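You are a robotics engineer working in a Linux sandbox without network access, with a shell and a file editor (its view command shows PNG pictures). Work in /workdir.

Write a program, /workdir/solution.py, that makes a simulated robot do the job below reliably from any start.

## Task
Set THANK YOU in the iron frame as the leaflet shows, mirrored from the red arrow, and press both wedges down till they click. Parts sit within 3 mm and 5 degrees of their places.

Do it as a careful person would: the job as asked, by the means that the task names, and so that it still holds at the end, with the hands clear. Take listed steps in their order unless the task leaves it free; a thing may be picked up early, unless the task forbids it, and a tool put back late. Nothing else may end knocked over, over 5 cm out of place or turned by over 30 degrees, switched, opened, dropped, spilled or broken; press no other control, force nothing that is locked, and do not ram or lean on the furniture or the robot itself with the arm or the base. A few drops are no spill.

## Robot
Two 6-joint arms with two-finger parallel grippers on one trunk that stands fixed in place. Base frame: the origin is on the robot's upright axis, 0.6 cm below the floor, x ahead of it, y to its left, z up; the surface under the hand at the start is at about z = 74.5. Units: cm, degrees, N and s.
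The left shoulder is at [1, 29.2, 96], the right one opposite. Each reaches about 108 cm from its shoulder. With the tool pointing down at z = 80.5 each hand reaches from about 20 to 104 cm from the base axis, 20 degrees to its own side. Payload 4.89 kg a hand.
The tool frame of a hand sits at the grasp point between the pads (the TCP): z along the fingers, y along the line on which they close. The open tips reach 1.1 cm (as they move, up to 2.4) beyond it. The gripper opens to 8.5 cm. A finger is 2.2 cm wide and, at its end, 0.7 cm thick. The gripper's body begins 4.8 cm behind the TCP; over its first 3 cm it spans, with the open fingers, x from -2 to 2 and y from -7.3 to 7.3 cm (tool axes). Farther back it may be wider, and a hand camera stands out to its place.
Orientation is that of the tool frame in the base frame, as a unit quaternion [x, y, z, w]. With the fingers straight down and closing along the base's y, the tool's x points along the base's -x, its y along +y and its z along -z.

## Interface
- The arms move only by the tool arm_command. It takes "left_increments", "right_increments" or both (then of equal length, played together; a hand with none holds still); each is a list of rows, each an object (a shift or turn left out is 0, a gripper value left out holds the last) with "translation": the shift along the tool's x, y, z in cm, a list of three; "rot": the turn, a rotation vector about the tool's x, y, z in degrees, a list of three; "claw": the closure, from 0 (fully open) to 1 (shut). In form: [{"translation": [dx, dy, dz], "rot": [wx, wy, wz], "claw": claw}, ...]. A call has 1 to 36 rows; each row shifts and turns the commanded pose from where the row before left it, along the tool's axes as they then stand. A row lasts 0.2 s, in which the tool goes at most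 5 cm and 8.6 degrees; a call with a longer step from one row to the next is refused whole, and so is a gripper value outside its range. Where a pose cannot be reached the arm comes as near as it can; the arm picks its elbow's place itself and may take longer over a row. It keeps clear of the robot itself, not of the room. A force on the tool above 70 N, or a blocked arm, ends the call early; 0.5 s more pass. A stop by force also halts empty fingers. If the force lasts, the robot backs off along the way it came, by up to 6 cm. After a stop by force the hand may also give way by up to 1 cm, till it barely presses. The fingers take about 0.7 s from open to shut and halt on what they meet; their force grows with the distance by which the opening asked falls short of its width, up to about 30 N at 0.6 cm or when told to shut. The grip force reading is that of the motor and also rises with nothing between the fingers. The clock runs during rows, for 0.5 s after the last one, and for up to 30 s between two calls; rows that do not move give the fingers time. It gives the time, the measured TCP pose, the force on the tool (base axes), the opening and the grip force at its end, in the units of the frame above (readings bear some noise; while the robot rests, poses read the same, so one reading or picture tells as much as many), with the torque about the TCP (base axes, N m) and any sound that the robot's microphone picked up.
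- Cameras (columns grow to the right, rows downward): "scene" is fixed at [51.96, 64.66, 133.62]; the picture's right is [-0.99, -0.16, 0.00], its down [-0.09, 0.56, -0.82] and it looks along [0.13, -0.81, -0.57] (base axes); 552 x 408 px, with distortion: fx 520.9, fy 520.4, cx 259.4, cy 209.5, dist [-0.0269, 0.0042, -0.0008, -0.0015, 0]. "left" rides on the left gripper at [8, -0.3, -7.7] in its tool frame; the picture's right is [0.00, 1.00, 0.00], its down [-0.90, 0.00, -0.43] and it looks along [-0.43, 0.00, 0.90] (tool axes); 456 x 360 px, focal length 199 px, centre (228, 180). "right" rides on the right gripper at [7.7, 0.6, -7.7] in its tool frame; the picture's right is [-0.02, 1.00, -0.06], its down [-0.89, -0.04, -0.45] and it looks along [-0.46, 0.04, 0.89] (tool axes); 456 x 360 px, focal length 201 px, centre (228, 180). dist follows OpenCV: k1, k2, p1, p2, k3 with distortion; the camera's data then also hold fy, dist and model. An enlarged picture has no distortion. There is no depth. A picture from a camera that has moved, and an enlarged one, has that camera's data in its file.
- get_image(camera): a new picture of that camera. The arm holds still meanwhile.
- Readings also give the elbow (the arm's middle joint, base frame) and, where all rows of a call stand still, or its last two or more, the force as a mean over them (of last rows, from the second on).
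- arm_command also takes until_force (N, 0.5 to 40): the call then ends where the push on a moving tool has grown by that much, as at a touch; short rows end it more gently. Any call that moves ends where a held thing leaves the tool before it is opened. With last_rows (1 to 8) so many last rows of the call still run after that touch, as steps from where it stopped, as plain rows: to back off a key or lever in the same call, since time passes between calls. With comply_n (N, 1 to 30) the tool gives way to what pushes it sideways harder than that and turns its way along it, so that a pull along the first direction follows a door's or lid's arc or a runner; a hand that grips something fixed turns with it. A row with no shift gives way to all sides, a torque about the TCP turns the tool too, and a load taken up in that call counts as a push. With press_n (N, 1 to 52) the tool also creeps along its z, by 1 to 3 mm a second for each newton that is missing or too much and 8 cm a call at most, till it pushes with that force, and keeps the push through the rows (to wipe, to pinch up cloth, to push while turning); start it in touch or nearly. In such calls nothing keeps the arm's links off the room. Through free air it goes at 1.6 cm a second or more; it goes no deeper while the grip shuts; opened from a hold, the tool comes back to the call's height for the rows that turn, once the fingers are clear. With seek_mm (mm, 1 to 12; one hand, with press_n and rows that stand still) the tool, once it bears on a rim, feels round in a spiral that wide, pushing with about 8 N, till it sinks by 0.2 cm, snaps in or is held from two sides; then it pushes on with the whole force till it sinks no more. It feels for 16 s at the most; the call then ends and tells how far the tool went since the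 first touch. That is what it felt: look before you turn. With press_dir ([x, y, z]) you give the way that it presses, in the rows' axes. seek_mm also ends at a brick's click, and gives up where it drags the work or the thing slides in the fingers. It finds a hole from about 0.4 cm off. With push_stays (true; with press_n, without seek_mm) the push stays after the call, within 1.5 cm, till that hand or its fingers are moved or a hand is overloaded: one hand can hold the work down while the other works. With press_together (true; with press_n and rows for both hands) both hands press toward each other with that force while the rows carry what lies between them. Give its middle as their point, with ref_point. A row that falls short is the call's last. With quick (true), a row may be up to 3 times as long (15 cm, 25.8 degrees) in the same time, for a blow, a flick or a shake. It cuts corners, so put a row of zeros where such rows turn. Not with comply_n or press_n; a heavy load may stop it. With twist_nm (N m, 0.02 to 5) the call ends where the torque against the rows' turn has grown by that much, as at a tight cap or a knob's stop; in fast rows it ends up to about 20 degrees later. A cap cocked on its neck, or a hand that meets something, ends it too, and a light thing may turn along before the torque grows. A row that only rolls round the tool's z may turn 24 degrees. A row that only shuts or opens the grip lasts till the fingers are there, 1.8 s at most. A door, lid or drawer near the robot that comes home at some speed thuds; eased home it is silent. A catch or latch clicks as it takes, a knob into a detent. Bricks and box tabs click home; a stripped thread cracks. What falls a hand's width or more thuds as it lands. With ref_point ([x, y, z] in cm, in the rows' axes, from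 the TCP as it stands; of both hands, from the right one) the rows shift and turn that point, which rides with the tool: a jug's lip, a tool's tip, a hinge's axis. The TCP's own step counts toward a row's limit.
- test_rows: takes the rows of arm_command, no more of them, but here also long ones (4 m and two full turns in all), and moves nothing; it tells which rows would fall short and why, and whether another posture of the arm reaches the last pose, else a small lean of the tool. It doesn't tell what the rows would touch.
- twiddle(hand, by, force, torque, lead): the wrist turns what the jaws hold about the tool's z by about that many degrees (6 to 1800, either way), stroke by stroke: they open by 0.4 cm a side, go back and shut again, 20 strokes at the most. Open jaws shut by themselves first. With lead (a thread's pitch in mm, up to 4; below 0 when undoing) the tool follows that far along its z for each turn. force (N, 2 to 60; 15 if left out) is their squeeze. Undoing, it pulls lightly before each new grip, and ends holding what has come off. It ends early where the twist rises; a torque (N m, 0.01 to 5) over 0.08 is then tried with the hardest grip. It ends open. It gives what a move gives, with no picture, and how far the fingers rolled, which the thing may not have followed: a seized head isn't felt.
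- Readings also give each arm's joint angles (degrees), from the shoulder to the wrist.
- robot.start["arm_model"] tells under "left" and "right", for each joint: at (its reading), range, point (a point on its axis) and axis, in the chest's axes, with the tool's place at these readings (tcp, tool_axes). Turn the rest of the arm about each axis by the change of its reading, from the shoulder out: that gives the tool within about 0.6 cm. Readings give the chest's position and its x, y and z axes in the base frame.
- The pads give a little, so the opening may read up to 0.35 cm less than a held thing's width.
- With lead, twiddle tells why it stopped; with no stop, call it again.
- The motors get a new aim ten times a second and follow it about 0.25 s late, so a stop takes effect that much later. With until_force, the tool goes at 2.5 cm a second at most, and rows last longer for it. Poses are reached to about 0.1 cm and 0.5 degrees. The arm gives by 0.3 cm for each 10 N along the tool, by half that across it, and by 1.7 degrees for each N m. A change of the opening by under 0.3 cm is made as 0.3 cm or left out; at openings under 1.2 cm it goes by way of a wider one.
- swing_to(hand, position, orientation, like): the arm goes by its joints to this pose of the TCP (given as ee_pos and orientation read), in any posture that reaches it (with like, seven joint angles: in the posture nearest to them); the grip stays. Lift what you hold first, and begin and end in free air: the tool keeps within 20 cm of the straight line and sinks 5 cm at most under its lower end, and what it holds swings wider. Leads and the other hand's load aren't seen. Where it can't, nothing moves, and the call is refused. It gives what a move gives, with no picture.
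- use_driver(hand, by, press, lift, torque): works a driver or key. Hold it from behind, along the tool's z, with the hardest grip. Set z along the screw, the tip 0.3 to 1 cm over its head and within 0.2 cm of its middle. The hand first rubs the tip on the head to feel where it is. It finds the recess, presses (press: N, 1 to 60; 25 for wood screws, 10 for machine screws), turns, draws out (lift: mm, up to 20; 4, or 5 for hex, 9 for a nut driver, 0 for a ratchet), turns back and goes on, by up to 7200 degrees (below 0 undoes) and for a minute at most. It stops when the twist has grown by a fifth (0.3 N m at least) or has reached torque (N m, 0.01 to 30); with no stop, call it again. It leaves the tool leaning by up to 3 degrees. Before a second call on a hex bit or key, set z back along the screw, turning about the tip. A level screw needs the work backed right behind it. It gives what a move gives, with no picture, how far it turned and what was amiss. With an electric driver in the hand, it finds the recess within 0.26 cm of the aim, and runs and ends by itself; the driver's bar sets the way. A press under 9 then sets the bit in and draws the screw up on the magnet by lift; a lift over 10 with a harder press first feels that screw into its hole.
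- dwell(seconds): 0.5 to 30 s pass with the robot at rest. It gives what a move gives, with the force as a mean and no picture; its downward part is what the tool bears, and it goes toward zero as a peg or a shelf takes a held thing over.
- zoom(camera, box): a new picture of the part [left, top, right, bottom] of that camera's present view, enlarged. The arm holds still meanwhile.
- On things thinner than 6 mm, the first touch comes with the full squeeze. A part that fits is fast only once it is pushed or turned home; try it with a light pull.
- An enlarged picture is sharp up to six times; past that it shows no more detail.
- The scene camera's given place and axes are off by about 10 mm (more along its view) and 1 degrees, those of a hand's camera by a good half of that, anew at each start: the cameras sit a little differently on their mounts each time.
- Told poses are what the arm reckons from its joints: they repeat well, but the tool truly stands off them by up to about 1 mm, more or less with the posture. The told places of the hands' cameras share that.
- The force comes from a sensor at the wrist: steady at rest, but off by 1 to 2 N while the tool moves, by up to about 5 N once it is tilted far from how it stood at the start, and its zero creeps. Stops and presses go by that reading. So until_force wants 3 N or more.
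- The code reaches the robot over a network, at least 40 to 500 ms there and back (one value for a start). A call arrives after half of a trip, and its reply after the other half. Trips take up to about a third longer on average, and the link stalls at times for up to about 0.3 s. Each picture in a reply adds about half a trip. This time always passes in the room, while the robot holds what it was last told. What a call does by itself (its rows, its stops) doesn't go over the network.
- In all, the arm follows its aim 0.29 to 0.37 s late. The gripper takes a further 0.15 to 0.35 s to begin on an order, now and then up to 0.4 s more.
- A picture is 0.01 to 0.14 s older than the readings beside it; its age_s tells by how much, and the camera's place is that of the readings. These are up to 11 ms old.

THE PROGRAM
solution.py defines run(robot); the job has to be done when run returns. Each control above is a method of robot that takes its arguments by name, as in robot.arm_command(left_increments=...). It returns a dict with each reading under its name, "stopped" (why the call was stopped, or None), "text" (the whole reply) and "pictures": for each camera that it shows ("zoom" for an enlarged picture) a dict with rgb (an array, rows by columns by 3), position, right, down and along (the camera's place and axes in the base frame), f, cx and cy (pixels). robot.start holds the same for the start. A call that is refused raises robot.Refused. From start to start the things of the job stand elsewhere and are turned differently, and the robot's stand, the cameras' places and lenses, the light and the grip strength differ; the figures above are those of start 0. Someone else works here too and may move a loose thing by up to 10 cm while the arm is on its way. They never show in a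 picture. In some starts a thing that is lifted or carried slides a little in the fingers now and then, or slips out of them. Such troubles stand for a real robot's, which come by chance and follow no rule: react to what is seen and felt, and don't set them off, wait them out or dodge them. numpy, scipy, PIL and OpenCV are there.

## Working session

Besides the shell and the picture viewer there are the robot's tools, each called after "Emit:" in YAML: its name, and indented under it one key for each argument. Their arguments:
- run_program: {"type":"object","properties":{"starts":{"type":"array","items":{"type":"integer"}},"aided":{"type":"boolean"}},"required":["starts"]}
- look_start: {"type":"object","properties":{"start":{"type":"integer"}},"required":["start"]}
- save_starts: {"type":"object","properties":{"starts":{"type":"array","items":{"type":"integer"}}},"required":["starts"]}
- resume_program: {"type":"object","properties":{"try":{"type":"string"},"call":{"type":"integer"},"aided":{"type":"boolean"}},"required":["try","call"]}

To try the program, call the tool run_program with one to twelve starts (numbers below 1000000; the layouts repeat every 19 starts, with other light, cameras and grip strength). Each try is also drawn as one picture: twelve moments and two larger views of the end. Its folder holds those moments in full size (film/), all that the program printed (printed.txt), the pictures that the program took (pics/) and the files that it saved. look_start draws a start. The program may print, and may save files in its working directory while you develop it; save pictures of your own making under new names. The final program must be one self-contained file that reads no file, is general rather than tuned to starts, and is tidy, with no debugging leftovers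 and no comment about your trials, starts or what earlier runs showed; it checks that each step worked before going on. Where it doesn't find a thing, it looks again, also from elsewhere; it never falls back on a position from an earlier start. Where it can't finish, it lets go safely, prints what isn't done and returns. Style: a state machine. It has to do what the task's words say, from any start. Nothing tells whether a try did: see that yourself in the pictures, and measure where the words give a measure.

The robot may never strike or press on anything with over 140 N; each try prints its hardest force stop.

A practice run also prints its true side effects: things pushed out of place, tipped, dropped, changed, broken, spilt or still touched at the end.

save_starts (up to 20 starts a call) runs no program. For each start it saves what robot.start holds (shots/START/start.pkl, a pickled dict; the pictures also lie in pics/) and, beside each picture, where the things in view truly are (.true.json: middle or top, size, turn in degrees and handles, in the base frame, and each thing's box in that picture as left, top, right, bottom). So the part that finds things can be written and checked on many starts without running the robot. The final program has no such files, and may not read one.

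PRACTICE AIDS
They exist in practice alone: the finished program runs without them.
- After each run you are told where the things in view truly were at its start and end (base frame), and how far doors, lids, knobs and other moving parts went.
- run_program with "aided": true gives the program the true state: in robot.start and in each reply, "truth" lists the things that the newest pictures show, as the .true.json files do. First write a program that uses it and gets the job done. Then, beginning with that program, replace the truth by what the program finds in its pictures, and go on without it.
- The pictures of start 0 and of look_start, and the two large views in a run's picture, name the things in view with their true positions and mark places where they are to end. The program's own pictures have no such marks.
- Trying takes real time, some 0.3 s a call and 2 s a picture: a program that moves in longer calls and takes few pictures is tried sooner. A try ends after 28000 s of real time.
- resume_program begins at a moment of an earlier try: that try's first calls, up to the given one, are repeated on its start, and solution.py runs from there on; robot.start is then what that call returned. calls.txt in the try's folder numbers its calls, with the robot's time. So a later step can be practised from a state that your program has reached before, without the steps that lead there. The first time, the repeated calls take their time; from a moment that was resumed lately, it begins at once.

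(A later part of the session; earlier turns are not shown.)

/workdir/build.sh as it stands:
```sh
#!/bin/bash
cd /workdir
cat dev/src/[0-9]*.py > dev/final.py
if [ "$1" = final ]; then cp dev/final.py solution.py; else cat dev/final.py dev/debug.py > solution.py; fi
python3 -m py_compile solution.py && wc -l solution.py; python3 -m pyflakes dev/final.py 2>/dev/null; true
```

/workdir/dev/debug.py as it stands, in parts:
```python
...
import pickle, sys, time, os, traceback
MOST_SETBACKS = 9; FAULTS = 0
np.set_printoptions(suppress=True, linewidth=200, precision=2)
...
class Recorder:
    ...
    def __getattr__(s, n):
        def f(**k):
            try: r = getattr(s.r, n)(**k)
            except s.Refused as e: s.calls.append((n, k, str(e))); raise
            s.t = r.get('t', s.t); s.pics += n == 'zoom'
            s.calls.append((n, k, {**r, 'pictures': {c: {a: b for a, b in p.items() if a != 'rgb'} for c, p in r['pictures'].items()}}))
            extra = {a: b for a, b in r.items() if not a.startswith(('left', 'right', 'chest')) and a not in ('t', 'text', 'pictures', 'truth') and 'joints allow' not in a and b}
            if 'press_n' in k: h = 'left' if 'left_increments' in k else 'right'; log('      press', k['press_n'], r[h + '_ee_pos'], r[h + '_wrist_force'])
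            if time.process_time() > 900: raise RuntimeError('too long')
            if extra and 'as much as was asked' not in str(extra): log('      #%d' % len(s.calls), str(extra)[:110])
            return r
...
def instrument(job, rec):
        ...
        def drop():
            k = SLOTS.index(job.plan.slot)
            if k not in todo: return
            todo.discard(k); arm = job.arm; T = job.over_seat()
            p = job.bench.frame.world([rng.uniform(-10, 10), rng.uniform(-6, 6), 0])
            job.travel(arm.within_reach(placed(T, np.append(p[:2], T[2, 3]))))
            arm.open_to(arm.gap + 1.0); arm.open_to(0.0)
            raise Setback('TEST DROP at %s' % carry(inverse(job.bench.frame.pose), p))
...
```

Emit:
resume_program:
  try: "018_start36"
  call: 394

```text
start 36: the program ran to its end; ended at 1056 s after 113 calls; force stops 0; side effects: none; picture: runs/023_start36/film.png
truly, at the start (base frame, cm): letter t block middle [67.0, -43.7, 76.7], turned -49.0 degrees; letter h block middle [58.8, -24.7, 76.7], turned -21.0 degrees; letter a block middle [56.8, -18.6, 76.7], turned 19.0 degrees; letter n block middle [72.8, 20.7, 75.9], turned 114.0 degrees; letter k block middle [83.4, -6.3, 76.7], turned -140.0 degrees; letter y block middle [73.5, -38.2, 76.7], turned -81.0 degrees; letter o block middle [84.6, 0.4, 76.7], turned -68.0 degrees; letter u block middle [81.4, 10.5, 76.7], turned -43.0 degrees; sprig block middle [62.4, 16.2, 76.7], turned -159.0 degrees; brass wedge middle [80.1, -41.3, 76.6], turned 4.0 degrees; brass wedge middle [52.8, -46.0, 76.6], turned 84.0 degrees; letter e block middle [68.0, -31.5, 76.6], turned -100.0 degrees; letter l block middle [79.9, -1.7, 76.6], turned -93.0 degrees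; iron type frame middle [70.1, -16.0, 76.3], turned -98.0 degrees; green project board middle [69.6, -16.0, 75.1], turned -98.0 degrees
truly, at the end (base frame, cm): letter t block middle [71.9, -23.9, 77.2], turned -98.0 degrees; letter h block middle [72.4, -21.1, 77.2], turned -98.0 degrees; letter a block middle [72.8, -18.0, 77.2], turned -98.0 degrees; letter n block middle [73.3, -14.6, 77.2], turned 82.0 degrees; letter k block middle [73.7, -11.4, 77.2], turned -98.0 degrees; letter y block middle [66.1, -23.0, 77.2], turned -98.0 degrees; letter o block middle [66.5, -19.8, 77.2], turned -98.0 degrees; letter u block middle [67.1, -16.5, 77.2], turned -98.0 degrees; sprig block middle [67.6, -12.0, 77.2], turned -98.0 degrees; brass wedge middle [74.1, -8.8, 77.1], turned -98.0 degrees; brass wedge middle [68.2, -8.0, 77.1], turned 81.0 degrees
THANK YOU is set, and both wedges have clicked.
```

```bash
cd /workdir && sed -i 's/FAULTS = 0/FAULTS = 3/; s/rng.uniform(-10, 10), rng.uniform(-6, 6)/rng.uniform(-12, 12), rng.uniform(-7.5, 7.5)/; s/MOST_SETBACKS = 9/MOST_SETBACKS = 12/; s/process_time() > 900/process_time() > 420/' dev/debug.py && ./build.sh && cp dev/final.py dev/versions/v024.py
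```

```text
1847 solution.py
```

Emit:
run_program:
  starts: [20,21,22,23,25,31]

```text
start 20: the program crashed; ended at 1582 s after 537 calls; force stops 0; side effects: none; picture: runs/024_start20/film.png
truly, at the start (base frame, cm): letter t block middle [72.7, -23.0, 75.8], turned -119.0 degrees; letter h block middle [60.8, 10.8, 75.8], turned 107.0 degrees; letter a block middle [92.3, -12.7, 75.8], turned 111.0 degrees; letter n block middle [88.6, 24.0, 75.5], turned -16.0 degrees; letter k block middle [64.9, -1.0, 75.8], turned 37.0 degrees; letter y block middle [87.1, -6.3, 75.8], turned 84.0 degrees; letter o block middle [62.0, 23.7, 75.8], turned 105.0 degrees; letter u block middle [73.8, -15.3, 75.8], turned 154.0 degrees; sprig block middle [58.5, 34.8, 75.8], turned -46.0 degrees; brass wedge middle [80.9, -22.7, 75.7], turned 139.0 degrees; brass wedge middle [89.1, -23.5, 75.7], turned -34.0 degrees; letter l block middle [80.0, 25.6, 75.8], turned -71.0 degrees; iron type frame middle [76.2, 7.8, 75.4], turned -76.0 degrees; green project board middle [75.7, 7.7, 74.2], turned -76.0 degrees; letter e block middle [80.1, -8.2, 75.7], turned -78.0 degrees
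truly, at the end (base frame, cm): letter t block middle [80.7, 1.3, 76.3], turned -77.0 degrees; letter h block middle [61.7, 6.3, 75.8], turned 104.0 degrees; letter a block middle [92.3, -12.7, 75.8], turned 111.0 degrees; letter n block middle [88.6, 24.0, 75.5], turned -16.0 degrees; letter k block middle [64.9, -1.0, 75.8], turned 37.0 degrees; letter y block middle [87.1, -6.3, 75.8], turned 84.0 degrees; letter o block middle [62.0, 23.7, 75.8], turned 105.0 degrees; letter u block middle [73.8, -15.3, 75.8], turned 154.0 degrees; sprig block middle [58.5, 34.8, 75.8], turned -46.0 degrees; brass wedge middle [80.9, -22.7, 75.7], turned 139.0 degrees; brass wedge middle [89.1, -23.5, 75.7], turned -34.0 degrees; letter e block middle [80.1, -8.2, 75.7], turned -78.0 degrees; beech feed block middle [53.4, 82.6, 76.2], turned -73.0 degrees
Setback in bring: TEST DROP at [-2.69 -7.43  0.  ]
Setback in pick: the fingers did not get hold of the H
Setback in pick: the fingers did not get hold of the H
Setback in pick: the fingers did not get hold of the H
Traceback (most recent call last):
  File "solution.py", line 1845, in run
    try: job.run()
         ~~~~~~~^^
  File "solution.py", line 1284, in run
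    state = state()
  File "solution.py", line 1781, in f
    r = orig(*a, **k)
  File "solution.py", line 1523, in search
    self.take_stock(self.views_of(patch(middle, 23.0, 21.0), 42.0, -12.0), patch(middle, 19.0, 16.0))
    ~~~~~~~~~~~~~~~^^^^^^^^^^^^^^^^^^^^^^^^^^^^^^^^^^^^^^^^^^^^^^^^^^^^^^^^^^^^^^^^^^^^^^^^^^^^^^^^^^
  File "solution.py", line 1781, in f
    r = orig(*a, **k)
  File "solution.py", line 1414, in take_stock
    if part := self.identify(point):
               ~~~~~~~~~~~~~^^^^^^^
  File "solution.py", line 1387, in identify
    for view in filter(None, (self.look_from(patch(shift(point), 4.5, 4.5), 26.0, *side) for side in SIDES_TO_LOOK_FROM)):
                ~~~~~~^^^^^^^^^^^^^^^^^^^^^^^^^^^^^^^^^^^^^^^^^^^^^^^^^^^^^^^^^^^^^^^^^^^^^^^^^^^^^^^^^^^^^^^^^^^^^^^^^^^
  File "solution.py", line 1387, in <genexpr>
    for view in filter(None, (self.look_from(patch(shift(point), 4.5, 4.5), 26.0, *side) for side in SIDES_TO_LOOK_FROM)):
                              ~~~~~~~~~~~~~~^^^^^^^^^^^^^^^^^^^^^^^^^^^^^^^^^^^^^^^^^^^^
  File "solution.py", line 1328, in look_from
    self.arm.move(*route, gap=None if self.holding else FULL_GAP)
    ~~~~~~~~~~~~~^^^^^^^^^^^^^^^^^^^^^^^^^^^^^^^^^^^^^^^^^^^^^^^^
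  File "solution.py", line 954, in move
    if stopped := self.command(poses[first:first + 36], claw):
                  ~~~~~~~~~~~~^^^^^^^^^^^^^^^^^^^^^^^^^^^^^^^
  File "solution.py", line 930, in command
    reply = self.robot.arm_command(**{self.side + "_increments": rows}, **options)
  File "solution.py", line 1771, in f
    if time.process_time() > 420: raise RuntimeError('too long')
                                  ^^^^^^^^^^^^^^^^^^^^^^^^^^^^^^
RuntimeError: too long

start 21: the program ran to its end; ended at 1111 s after 529 calls; force stops 0; side effects: none; picture: runs/024_start21/film.png
truly, at the start (base frame, cm): letter t block middle [54.4, -5.3, 76.6], turned -65.0 degrees; letter h block middle [50.4, 5.5, 76.3], turned -75.0 degrees; letter a block middle [73.5, 23.8, 76.6], turned 44.0 degrees; letter n block middle [62.2, -24.0, 76.6], turned 111.0 degrees; letter k block middle [59.1, 28.7, 76.6], turned 15.0 degrees; letter y block middle [52.2, -19.7, 76.6], turned 43.0 degrees; letter o block middle [78.6, -18.8, 76.4], turned 144.0 degrees; letter u block middle [66.3, 33.1, 76.2], turned -94.0 degrees; sprig block middle [61.5, 17.1, 76.6], turned 96.0 degrees; brass wedge middle [80.0, -5.2, 76.3], turned 62.0 degrees; brass wedge middle [52.8, 2.1, 76.5], turned -10.0 degrees; letter e block middle [64.2, -17.8, 76.6], turned -98.0 degrees; iron type frame middle [65.7, -2.4, 76.2], turned -96.0 degrees; green project board middle [65.2, -2.3, 75.0], turned -96.0 degrees; letter l block middle [74.8, 12.3, 76.5], turned -91.0 degrees; beech feed block middle [69.5, 72.8, 77.1], turned -134.0 degrees
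truly, at the end (base frame, cm): letter t block middle [67.9, -9.7, 77.1], turned -95.0 degrees; letter h block middle [68.1, -7.0, 77.1], turned -95.0 degrees; letter a block middle [68.5, -4.0, 77.1], turned -95.0 degrees; letter n block middle [68.8, -0.8, 77.1], turned 84.0 degrees; letter k block middle [69.1, 2.3, 77.1], turned -96.0 degrees; letter y block middle [62.3, -9.1, 77.1], turned -96.0 degrees; letter o block middle [62.6, -6.1, 77.1], turned 84.0 degrees; letter u block middle [63.0, -2.9, 77.1], turned -95.0 degrees; sprig block middle [63.4, 1.4, 77.1], turned -95.0 degrees; brass wedge middle [63.7, 5.2, 77.0], turned 84.0 degrees; brass wedge middle [69.3, 4.6, 77.0], turned -96.0 degrees
Setback in pick: the T does not lie as it did
Setback in bring: TEST DROP at [-11.16  -1.08   0.  ]
Setback in bring: TEST DROP at [10.66  5.87  0.  ]
Setback in bring: TEST DROP at [10.39  5.1   0.  ]
THANK YOU is set, and both wedges have clicked.

start 22: the program ran to its end; ended at 1388 s after 622 calls; force stops 0; side effects: none; picture: runs/024_start22/film.png
truly, at the start (base frame, cm): letter t block middle [78.0, -9.7, 75.7], turned -47.0 degrees; letter h block middle [47.3, -2.2, 75.8], turned 59.0 degrees; letter a block middle [77.9, -21.2, 75.6], turned 51.0 degrees; letter n block middle [75.5, 24.6, 75.1], turned 98.0 degrees; letter k block middle [48.2, -17.0, 75.6], turned 54.0 degrees; letter y block middle [52.5, 29.8, 75.9], turned -31.0 degrees; letter o block middle [66.7, -23.6, 75.1], turned 74.0 degrees; letter u block middle [73.9, 34.7, 75.6], turned 38.0 degrees; sprig block middle [57.6, 41.1, 75.9], turned -138.0 degrees; brass wedge middle [75.7, 16.7, 75.5], turned 125.0 degrees; brass wedge middle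 [54.6, -19.8, 75.8], turned -154.0 degrees; letter l block middle [67.1, 29.3, 76.0], turned -79.0 degrees; iron type frame middle [61.0, 13.1, 75.6], turned -84.0 degrees; green project board middle [60.6, 13.1, 74.4], turned -84.0 degrees; greeting leaflet middle [90.3, 15.9, 87.3], turned -84.0 degrees; letter e block middle [62.5, -2.4, 76.0], turned -86.0 degrees
truly, at the end (base frame, cm): letter t block middle [64.2, 6.6, 76.4], turned -84.0 degrees; letter h block middle [63.9, 9.1, 76.4], turned 96.0 degrees; letter a block middle [63.7, 11.9, 76.4], turned -84.0 degrees; letter n block middle [63.4, 14.9, 76.4], turned 96.0 degrees; letter k block middle [63.1, 17.8, 76.4], turned -85.0 degrees; letter y block middle [59.0, 6.2, 76.4], turned -84.0 degrees; letter o block middle [58.7, 9.1, 76.4], turned -84.0 degrees; letter u block middle [58.4, 12.0, 76.4], turned -85.0 degrees; sprig block middle [58.0, 16.0, 76.4], turned -84.0 degrees; brass wedge middle [57.7, 19.5, 76.3], turned 97.0 degrees; brass wedge middle [62.8, 20.0, 76.3], turned 95.0 degrees
Setback in bring: TEST DROP at [-5.2  -3.78  0.  ]
Setback in pick: the left hand does not get to its pose
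Setback in bring: TEST DROP at [11.08 -0.17  0.  ]
Setback in bring: TEST DROP at [ 3.61 -2.04  0.  ]
Setback in pick: the fingers did not get hold of the O
Setback in pick: the O does not lie as it did
THANK YOU is set, and both wedges have clicked.

start 23: the program ran to its end; ended at 896 s after 359 calls; force stops 0; side effects: none; picture: runs/024_start23/film.png
truly, at the start (base frame, cm): letter t block middle [61.3, -29.5, 75.6], turned 116.0 degrees; letter h block middle [76.4, 35.4, 75.6], turned 178.0 degrees; letter a block middle [75.5, -31.0, 75.6], turned 136.0 degrees; letter n block middle [54.7, 5.3, 75.6], turned -97.0 degrees; letter k block middle [81.0, -1.9, 75.2], turned -35.0 degrees; letter y block middle [81.9, 14.6, 75.2], turned -101.0 degrees; letter o block middle [61.1, -20.2, 75.6], turned 45.0 degrees; letter u block middle [50.2, 14.5, 74.8], turned 129.0 degrees; sprig block middle [58.9, 30.7, 75.6], turned 161.0 degrees; brass wedge middle [52.5, -2.9, 75.5], turned 1.0 degrees; brass wedge middle [81.6, -8.7, 74.6], turned -23.0 degrees; iron type frame middle [66.2, 4.9, 75.2], turned -93.0 degrees; letter l block middle [74.7, 20.8, 75.6], turned -88.0 degrees; green project board middle [65.8, 4.9, 74.1], turned -93.0 degrees; letter e block middle [65.3, -11.4, 75.6], turned -95.0 degrees; greeting leaflet middle [95.0, 2.9, 87.0], turned -92.0 degrees
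truly, at the end (base frame, cm): letter t block middle [68.4, -1.9, 76.1], turned -93.0 degrees; letter h block middle [54.7, -10.9, 76.1], turned 131.0 degrees; letter a block middle [75.5, -31.1, 75.6], turned 136.0 degrees; letter n block middle [54.7, 5.3, 75.6], turned -97.0 degrees; letter k block middle [81.0, -1.9, 75.2], turned -35.0 degrees; letter y block middle [81.9, 14.6, 75.2], turned -101.0 degrees; letter o block middle [61.1, -20.2, 75.6], turned 45.0 degrees; letter u block middle [50.2, 14.5, 74.8], turned 129.0 degrees; sprig block middle [58.8, 30.7, 75.6], turned 161.0 degrees; brass wedge middle [52.5, -2.9, 75.5], turned 1.0 degrees; brass wedge middle [81.6, -8.7, 74.6], turned -23.0 degrees
Setback in bring: stopped in row 5 (left hand): the held thing left the tool; the commanded pose is now the measured one
Setback in pick: the H does not lie as it did
Setback in pick: the H does not lie as it did
Setback in pick: the H does not lie as it did
Setback in pick: the H does not lie as it did
Setback in pick: the H does not lie as it did
Setback in pick: the H does not lie as it did
Setback in pick: the H does not lie as it did
Setback in pick: the H does not lie as it did
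Setback in pick: the H does not lie as it did
Setback in pick: the H does not lie as it did
Not done: the H is not in its place; the A is not in its place; the N is not in its place; the K is not in its place; the Y is not in its place; the O

start 25: the program ran to its end; ended at 802 s after 372 calls; force stops 0; side effects: none; picture: runs/024_start25/film.png
truly, at the start (base frame, cm): letter t block middle [83.6, -26.4, 74.7], turned 38.0 degrees; letter h block middle [50.4, 35.5, 75.3], turned -115.0 degrees; letter a block middle [62.5, 36.3, 75.4], turned 73.0 degrees; letter n block middle [52.8, 22.1, 75.2], turned 61.0 degrees; letter k block middle [58.5, 14.3, 75.4], turned -10.0 degrees; letter y block middle [55.2, 26.5, 75.4], turned -126.0 degrees; letter o block middle [61.4, -1.0, 75.4], turned 107.0 degrees; letter u block middle [81.0, 22.2, 75.4], turned -39.0 degrees; sprig block middle [60.1, 7.2, 75.4], turned 139.0 degrees; brass wedge middle [68.5, -14.3, 75.3], turned 26.0 degrees; brass wedge middle [86.1, -2.8, 75.3], turned -153.0 degrees; letter l block middle [76.4, 25.7, 75.5], turned -73.0 degrees; letter e block middle [75.3, -6.0, 75.4], turned -80.0 degrees; iron type frame middle [72.0, 9.0, 75.1], turned -78.0 degrees; green project board middle [71.6, 8.9, 73.9], turned -78.0 degrees
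truly, at the end (base frame, cm): letter t block middle [76.3, 2.6, 76.0], turned -78.0 degrees; letter h block middle [75.7, 5.3, 76.0], turned -78.0 degrees; letter a block middle [66.9, 20.8, 75.8], turned 105.0 degrees; letter n block middle [52.8, 22.1, 75.2], turned 61.0 degrees; letter k block middle [58.5, 14.3, 75.4], turned -10.0 degrees; letter y block middle [55.2, 26.5, 75.4], turned -126.0 degrees; letter o block middle [61.4, -1.0, 75.4], turned 107.0 degrees; letter u block middle [81.0, 22.2, 75.4], turned -39.0 degrees; sprig block middle [60.1, 7.2, 75.4], turned 139.0 degrees; brass wedge middle [68.5, -14.3, 75.3], turned 26.0 degrees; brass wedge middle [86.1, -2.8, 75.3], turned -153.0 degrees; beech feed block middle [51.9, 77.8, 75.9], turned -69.0 degrees
Setback in bring: TEST DROP at [-9.74 -4.07  0.  ]
Setback in pick: the A does not lie as it did
Setback in pick: the A does not lie as it did
Setback in pick: the A does not lie as it did
Setback in pick: the A does not lie as it did
Setback in pick: the A does not lie as it did
Setback in pick: the A does not lie as it did
Setback in pick: the A does not lie as it did
Setback in pick: the A does not lie as it did
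Setback in pick: the A does not lie as it did
Setback in pick: the A does not lie as it did
Setback in pick: the A does not lie as it did
Not done: the A is not in its place; the N is not in its place; the K is not in its place; the Y is not in its place; the O is not in its place; the U

start 31: the program crashed; ended at 2021 s after 799 calls; force stops 0; side effects: none; picture: runs/024_start31/film.png
truly, at the start (base frame, cm): letter t block middle [58.3, 3.8, 75.7], turned -16.0 degrees; letter h block middle [75.7, -1.5, 75.7], turned 4.0 degrees; letter a block middle [81.4, 6.8, 75.7], turned 63.0 degrees; letter n block middle [53.2, -49.1, 75.7], turned -156.0 degrees; letter k block middle [57.9, -5.1, 75.7], turned -157.0 degrees; letter y block middle [52.9, -42.3, 75.7], turned -135.0 degrees; letter o block middle [70.3, -58.9, 75.0], turned -179.0 degrees; letter u block middle [82.8, -16.4, 75.6], turned 136.0 degrees; sprig block middle [50.3, -20.0, 75.6], turned -74.0 degrees; brass wedge middle [80.2, -33.7, 74.7], turned 8.0 degrees; brass wedge middle [78.8, -26.6, 75.6], turned 9.0 degrees; letter e block middle [62.9, -35.0, 75.9], turned -106.0 degrees; iron type frame middle [66.7, -19.9, 75.4], turned -104.0 degrees; green project board middle [66.3, -19.8, 74.2], turned -104.0 degrees; letter l block middle [78.1, -6.7, 75.9], turned -99.0 degrees
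truly, at the end (base frame, cm): letter t block middle [67.7, -27.0, 76.2], turned -104.0 degrees; letter h block middle [68.3, -24.6, 76.2], turned -104.0 degrees; letter a block middle [69.0, -21.8, 76.2], turned -104.0 degrees; letter n block middle [69.7, -18.8, 76.2], turned 76.0 degrees; letter k block middle [70.5, -15.9, 76.2], turned -104.0 degrees; letter y block middle [62.6, -25.7, 76.2], turned -104.0 degrees; letter o block middle [63.3, -22.9, 76.2], turned 76.0 degrees; letter u block middle [64.0, -19.9, 76.2], turned -104.0 degrees; sprig block middle [50.3, -20.0, 75.6], turned -75.0 degrees; brass wedge middle [80.2, -33.7, 74.7], turned 8.0 degrees; brass wedge middle [78.8, -26.6, 75.6], turned 9.0 degrees; iron type frame middle [66.7, -19.9, 75.4], turned -104.0 degrees; green project board middle [66.3, -19.8, 74.2], turned -104.0 degrees; letter e block middle [62.9, -35.3, 75.9], turned -114.0 degrees; letter l block middle [78.1, -6.7, 75.9], turned -99.0 degrees
Setback in pick: the H does not lie as it did
Setback in bring: TEST DROP at [-0.75  5.45  0.  ]
Setback in pick: the H does not lie as it did
Setback in pick: the H does not lie as it did
Setback in bring: stopped in row 9 (right hand): the held thing left the tool; the commanded pose is now the measured one
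Setback in bring: TEST DROP at [ 7.26 -0.17  0.  ]
Setback in pick: the U does not lie as it did
Traceback (most recent call last):
  File "solution.py", line 1845, in run
    try: job.run()
         ~~~~~~~^^
  File "solution.py", line 1284, in run
    state = state()
  File "solution.py", line 1781, in f
    r = orig(*a, **k)
  File "solution.py", line 1523, in search
    self.take_stock(self.views_of(patch(middle, 23.0, 21.0), 42.0, -12.0), patch(middle, 19.0, 16.0))
    ~~~~~~~~~~~~~~~^^^^^^^^^^^^^^^^^^^^^^^^^^^^^^^^^^^^^^^^^^^^^^^^^^^^^^^^^^^^^^^^^^^^^^^^^^^^^^^^^^
  File "solution.py", line 1781, in f
    r = orig(*a, **k)
  File "solution.py", line 1414, in take_stock
    if part := self.identify(point):
               ~~~~~~~~~~~~~^^^^^^^
  File "solution.py", line 1387, in identify
    for view in filter(None, (self.look_from(patch(shift(point), 4.5, 4.5), 26.0, *side) for side in SIDES_TO_LOOK_FROM)):
                ~~~~~~^^^^^^^^^^^^^^^^^^^^^^^^^^^^^^^^^^^^^^^^^^^^^^^^^^^^^^^^^^^^^^^^^^^^^^^^^^^^^^^^^^^^^^^^^^^^^^^^^^^
  File "solution.py", line 1387, in <genexpr>
    for view in filter(None, (self.look_from(patch(shift(point), 4.5, 4.5), 26.0, *side) for side in SIDES_TO_LOOK_FROM)):
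                              ~~~~~~~~~~~~~~^^^^^^^^^^^^^^^^^^^^^^^^^^^^^^^^^^^^^^^^^^^^
  File "solution.py", line 1328, in look_from
    self.arm.move(*route, gap=None if self.holding else FULL_GAP)
    ~~~~~~~~~~~~~^^^^^^^^^^^^^^^^^^^^^^^^^^^^^^^^^^^^^^^^^^^^^^^^
  File "solution.py", line 954, in move
    if stopped := self.command(poses[first:first + 36], claw):
                  ~~~~~~~~~~~~^^^^^^^^^^^^^^^^^^^^^^^^^^^^^^^
  File "solution.py", line 930, in command
    reply = self.robot.arm_command(**{self.side + "_increments": rows}, **options)
  File "solution.py", line 1771, in f
    if time.process_time() > 420: raise RuntimeError('too long')
                                  ^^^^^^^^^^^^^^^^^^^^^^^^^^^^^^
RuntimeError: too long
```

```bash
cd /workdir; ls; ls runs | tail -30; wc -l dev/src/*; cat build.sh; cat dev/debug.py
```

```text
__pycache__
build.sh
dev
mont.py
pics
runs
shots
solution.py
start0
tmp
014_start5
014_start6
014_start8
015_start6
016_start6
017_start11
017_start13
017_start14
017_start15
017_start16
017_start17
017_start18
017_start5
018_start26
018_start28
018_start29
018_start30
018_start33
018_start36
019_start26
020_start29
021_start29
022_start36
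023_start36
024_start20
024_start21
024_start22
024_start23
024_start25
024_start31
  341 dev/src/1_geometry.py
  210 dev/src/2_vision.py
  245 dev/src/3_scene.py
  227 dev/src/4_arm.py
  224 dev/src/5_plan.py
  504 dev/src/6_job.py
 1751 total
#!/bin/bash
cd /workdir
cat dev/src/[0-9]*.py > dev/final.py
if [ "$1" = final ]; then cp dev/final.py solution.py; else cat dev/final.py dev/debug.py > solution.py; fi
python3 -m py_compile solution.py && wc -l solution.py; python3 -m pyflakes dev/final.py 2>/dev/null; true


# ---- development instrumentation
import pickle, sys, time, os, traceback
MOST_SETBACKS = 12; FAULTS = 3
np.set_printoptions(suppress=True, linewidth=200, precision=2)
_LOG = []; CASES = []
def log(*a):
    _LOG[0].write(' '.join(('%.3f' % x if isinstance(x, (float, np.floating)) else str(x)) for x in a) + '\n'); _LOG[0].flush()
class Recorder:
    def __init__(s, robot): s.r, s.Refused, s.start, s.calls, s.t, s.pics = robot, robot.Refused, robot.start, [], 0, 0
    def __getattr__(s, n):
        def f(**k):
            try: r = getattr(s.r, n)(**k)
            except s.Refused as e: s.calls.append((n, k, str(e))); raise
            s.t = r.get('t', s.t); s.pics += n == 'zoom'
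            s.calls.append((n, k, {**r, 'pictures': {c: {a: b for a, b in p.items() if a != 'rgb'} for c, p in r['pictures'].items()}}))
            extra = {a: b for a, b in r.items() if not a.startswith(('left', 'right', 'chest')) and a not in ('t', 'text', 'pictures', 'truth') and 'joints allow' not in a and b}
            if 'press_n' in k: h = 'left' if 'left_increments' in k else 'right'; log('      press', k['press_n'], r[h + '_ee_pos'], r[h + '_wrist_force'])
            if time.process_time() > 420: raise RuntimeError('too long')
            if extra and 'as much as was asked' not in str(extra): log('      #%d' % len(s.calls), str(extra)[:110])
            return r
        return f
def instrument(job, rec):
    G = globals()
    def wrap(obj, name, after=None, before=None):
        orig = obj[name] if isinstance(obj, dict) else getattr(obj, name)
        def f(*a, **k):
            if before: before(*a, **k)
            r = orig(*a, **k)
            if after: after(r, *a, **k)
            return r
        f.__name__ = name
        if isinstance(obj, dict): obj[name] = f
        else: setattr(obj, name, f)
    for n in 'find_frame calibrate survey search pick set_down bring insert check_seat press inspect recover finish'.split():
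        def b(n=n):
            p = job.plan; S['state'] = n
            log('[%s] #%d t=%.0f pic=%d cpu=%.0f' % (n, len(rec.calls), rec.t, rec.pics, time.process_time()), *((p.part.kind, p.arm.side, p.cost, 'slot' if p.slot else 'STOP', p.part.position, p.grasp[:3, 3], turn_vector(inverse(HAND_DOWN) @ p.grasp)) if n == 'pick' else ()))
        wrap(job, n, before=b)
    def mm(r, part, view):
        c = sys._getframe(2).f_code.co_name
        names = [f.name for f in traceback.extract_stack(limit=9)]
        if 'recognise' in names: c = 'recognise'
        else:
            log('    mismatch', c, part.kind, float(r), 'q', float(part.quality), 'pic', rec.pics, 'in frame', carry(inverse(job.bench.frame.pose), part.position))
        if 'HOOK' in G: G['HOOK'](c, part, view, r, rec.pics)
    wrap(G, 'mismatch', mm)
    wrap(job.bench, 'recognise', lambda r, v, p, g: r[0] and log('    recognise', len(v), r[0].kind, float(r[1]), float(r[2]), r[0].position, 'tilt %.0f' % tilt(r[0].pose), 'pic', rec.pics))
    wrap(G, 'solve_hand_eye', lambda r, *a, **k: log('    handeye', r[0][:3, 3], turn_vector(r[0]), r[1].position, float(bearing(r[1].pose[:3, 0])), float(r[1].scale * 19.5), r[2] * 10))
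    S = {}
    wrap(job, 'track_frame', lambda r, *a, **k: log('    frame q', float(job.bench.frame.quality), 'moved', carry(inverse(S['f'].pose), job.bench.frame.position), float(turn_vector(inverse(S['f'].pose) @ job.bench.frame.pose)[2]), 'pic', rec.pics), lambda *a, **k: S.update(f=job.bench.frame))
    def grasp(r, *a, **k):
        a, b = inverse(S['g']), inverse(job.plan.grasp)
        log('    grasp change', b[:3, 3] - a[:3, 3], turn_vector(b @ inverse(a)), 'gap %.2f/%.2f' % (job.arm.gap, job.plan.width))
    wrap(job, 'measure_grasp', grasp, lambda *a, **k: S.update(g=job.plan.grasp))
    def seated(r, part, slot, *a):
        if part.kind == slot.kind:
            e = min((inverse(t) @ part.pose for t in job.bench.frame.seat(slot).twins()), key=lambda e: -e[0, 0])
            if length(e[:3, 3]) < 3: log('    seated', part.kind, r, e[:3, 3], turn_vector(e))
    wrap(job.bench, 'is_seated', seated)
    for arm in job.arms:
        def rel(arm=arm): return carry(inverse(job.seat()), job.held().position) if job.holding and job.plan.slot else ''
        wrap(arm, 'feel', lambda r, way, *a, arm=arm, rel=rel, **k: log('    feel', r, 'way %.2f went %.2f' % (length(way), length(arm.position - S['p'])), 'F', arm.force, rel()), lambda *a, arm=arm, **k: S.update(p=arm.position.copy()))
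        wrap(arm, 'settle', lambda r, goal, arm=arm: log('    settle', len(rec.calls) - S['n'], (inverse(goal) @ arm.tool)[:3, 3], turn_vector(inverse(goal) @ arm.tool)), lambda g: S.update(n=len(rec.calls)))
    def plain(t): return t and (t.kind, t.pose, t.scale)
    def pk(v): return dict(n=S[id(v.rgb)], pose=v.pose, f=v.f, centre=v.centre, white=v.white, seen=np.packbits(v.seen))
    for arm in job.arms: wrap(arm, 'look', lambda v, box: S.update({id(v.rgb): rec.pics}))
    def case(c, views, **k):
        b = job.bench
        CASES.append(dict(c=c, by=S.get('state'), views=[pk(v) for v in views], frame=plain(b.frame), loose=[plain(p) for p in b.loose], filled=[SLOTS.index(s) for s in b.filled],
                          board=b.board and tuple(b.board), leaflet=b.leaflet and tuple(b.leaflet), tool=job.arm.tool, gap=job.arm.gap, held=plain(job.held()), **k))
    wrap(job, 'track_frame', before=lambda v, **k: case('track', v))
    wrap(job, 'measure_grasp', before=lambda v, *a, **k: case('grasp', [v]))
    wrap(job, 'take_stock', before=lambda v, area: case('stock', v, area=tuple(area)))
    wrap(job.bench, 'confirm', before=lambda p, v: case('confirm', v, part=plain(p)))
    wrap(job.bench, 'recognise', before=lambda v, p, g: case('recognise', v, point=p))
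    wrap(G, 'fit_frame_afresh', before=lambda v, g: case('afresh', [v], guess=plain(g)))
    if FAULTS:
        rng = np.random.default_rng(int(abs(rec.start['pictures']['left']['position'][0] * 1e4))); todo = set(rng.choice(range(1, 11), FAULTS, replace=False))
        def drop():
            k = SLOTS.index(job.plan.slot)
            if k not in todo: return
            todo.discard(k); arm = job.arm; T = job.over_seat()
            p = job.bench.frame.world([rng.uniform(-12, 12), rng.uniform(-7.5, 7.5), 0])
            job.travel(arm.within_reach(placed(T, np.append(p[:2], T[2, 3]))))
            arm.open_to(arm.gap + 1.0); arm.open_to(0.0)
            raise Setback('TEST DROP at %s' % carry(inverse(job.bench.frame.pose), p))
        wrap(job, 'bring', before=drop)
    G['print'] = lambda *a: (sys.stdout.write(' '.join(map(str, a))[:150] + '\n'), log('PRINT', *a))
def run(robot, name='log.txt'):
    _LOG[:] = [open(name, 'w')]
    rec = Recorder(robot); job = Job(rec); instrument(job, rec); globals()['JOB'] = job
    try: job.run()
    finally:
        if name == 'log.txt': pickle.dump((robot.start, rec.calls), open('record.pkl', 'wb')); pickle.dump(CASES, open('cases.pkl', 'wb'))
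```

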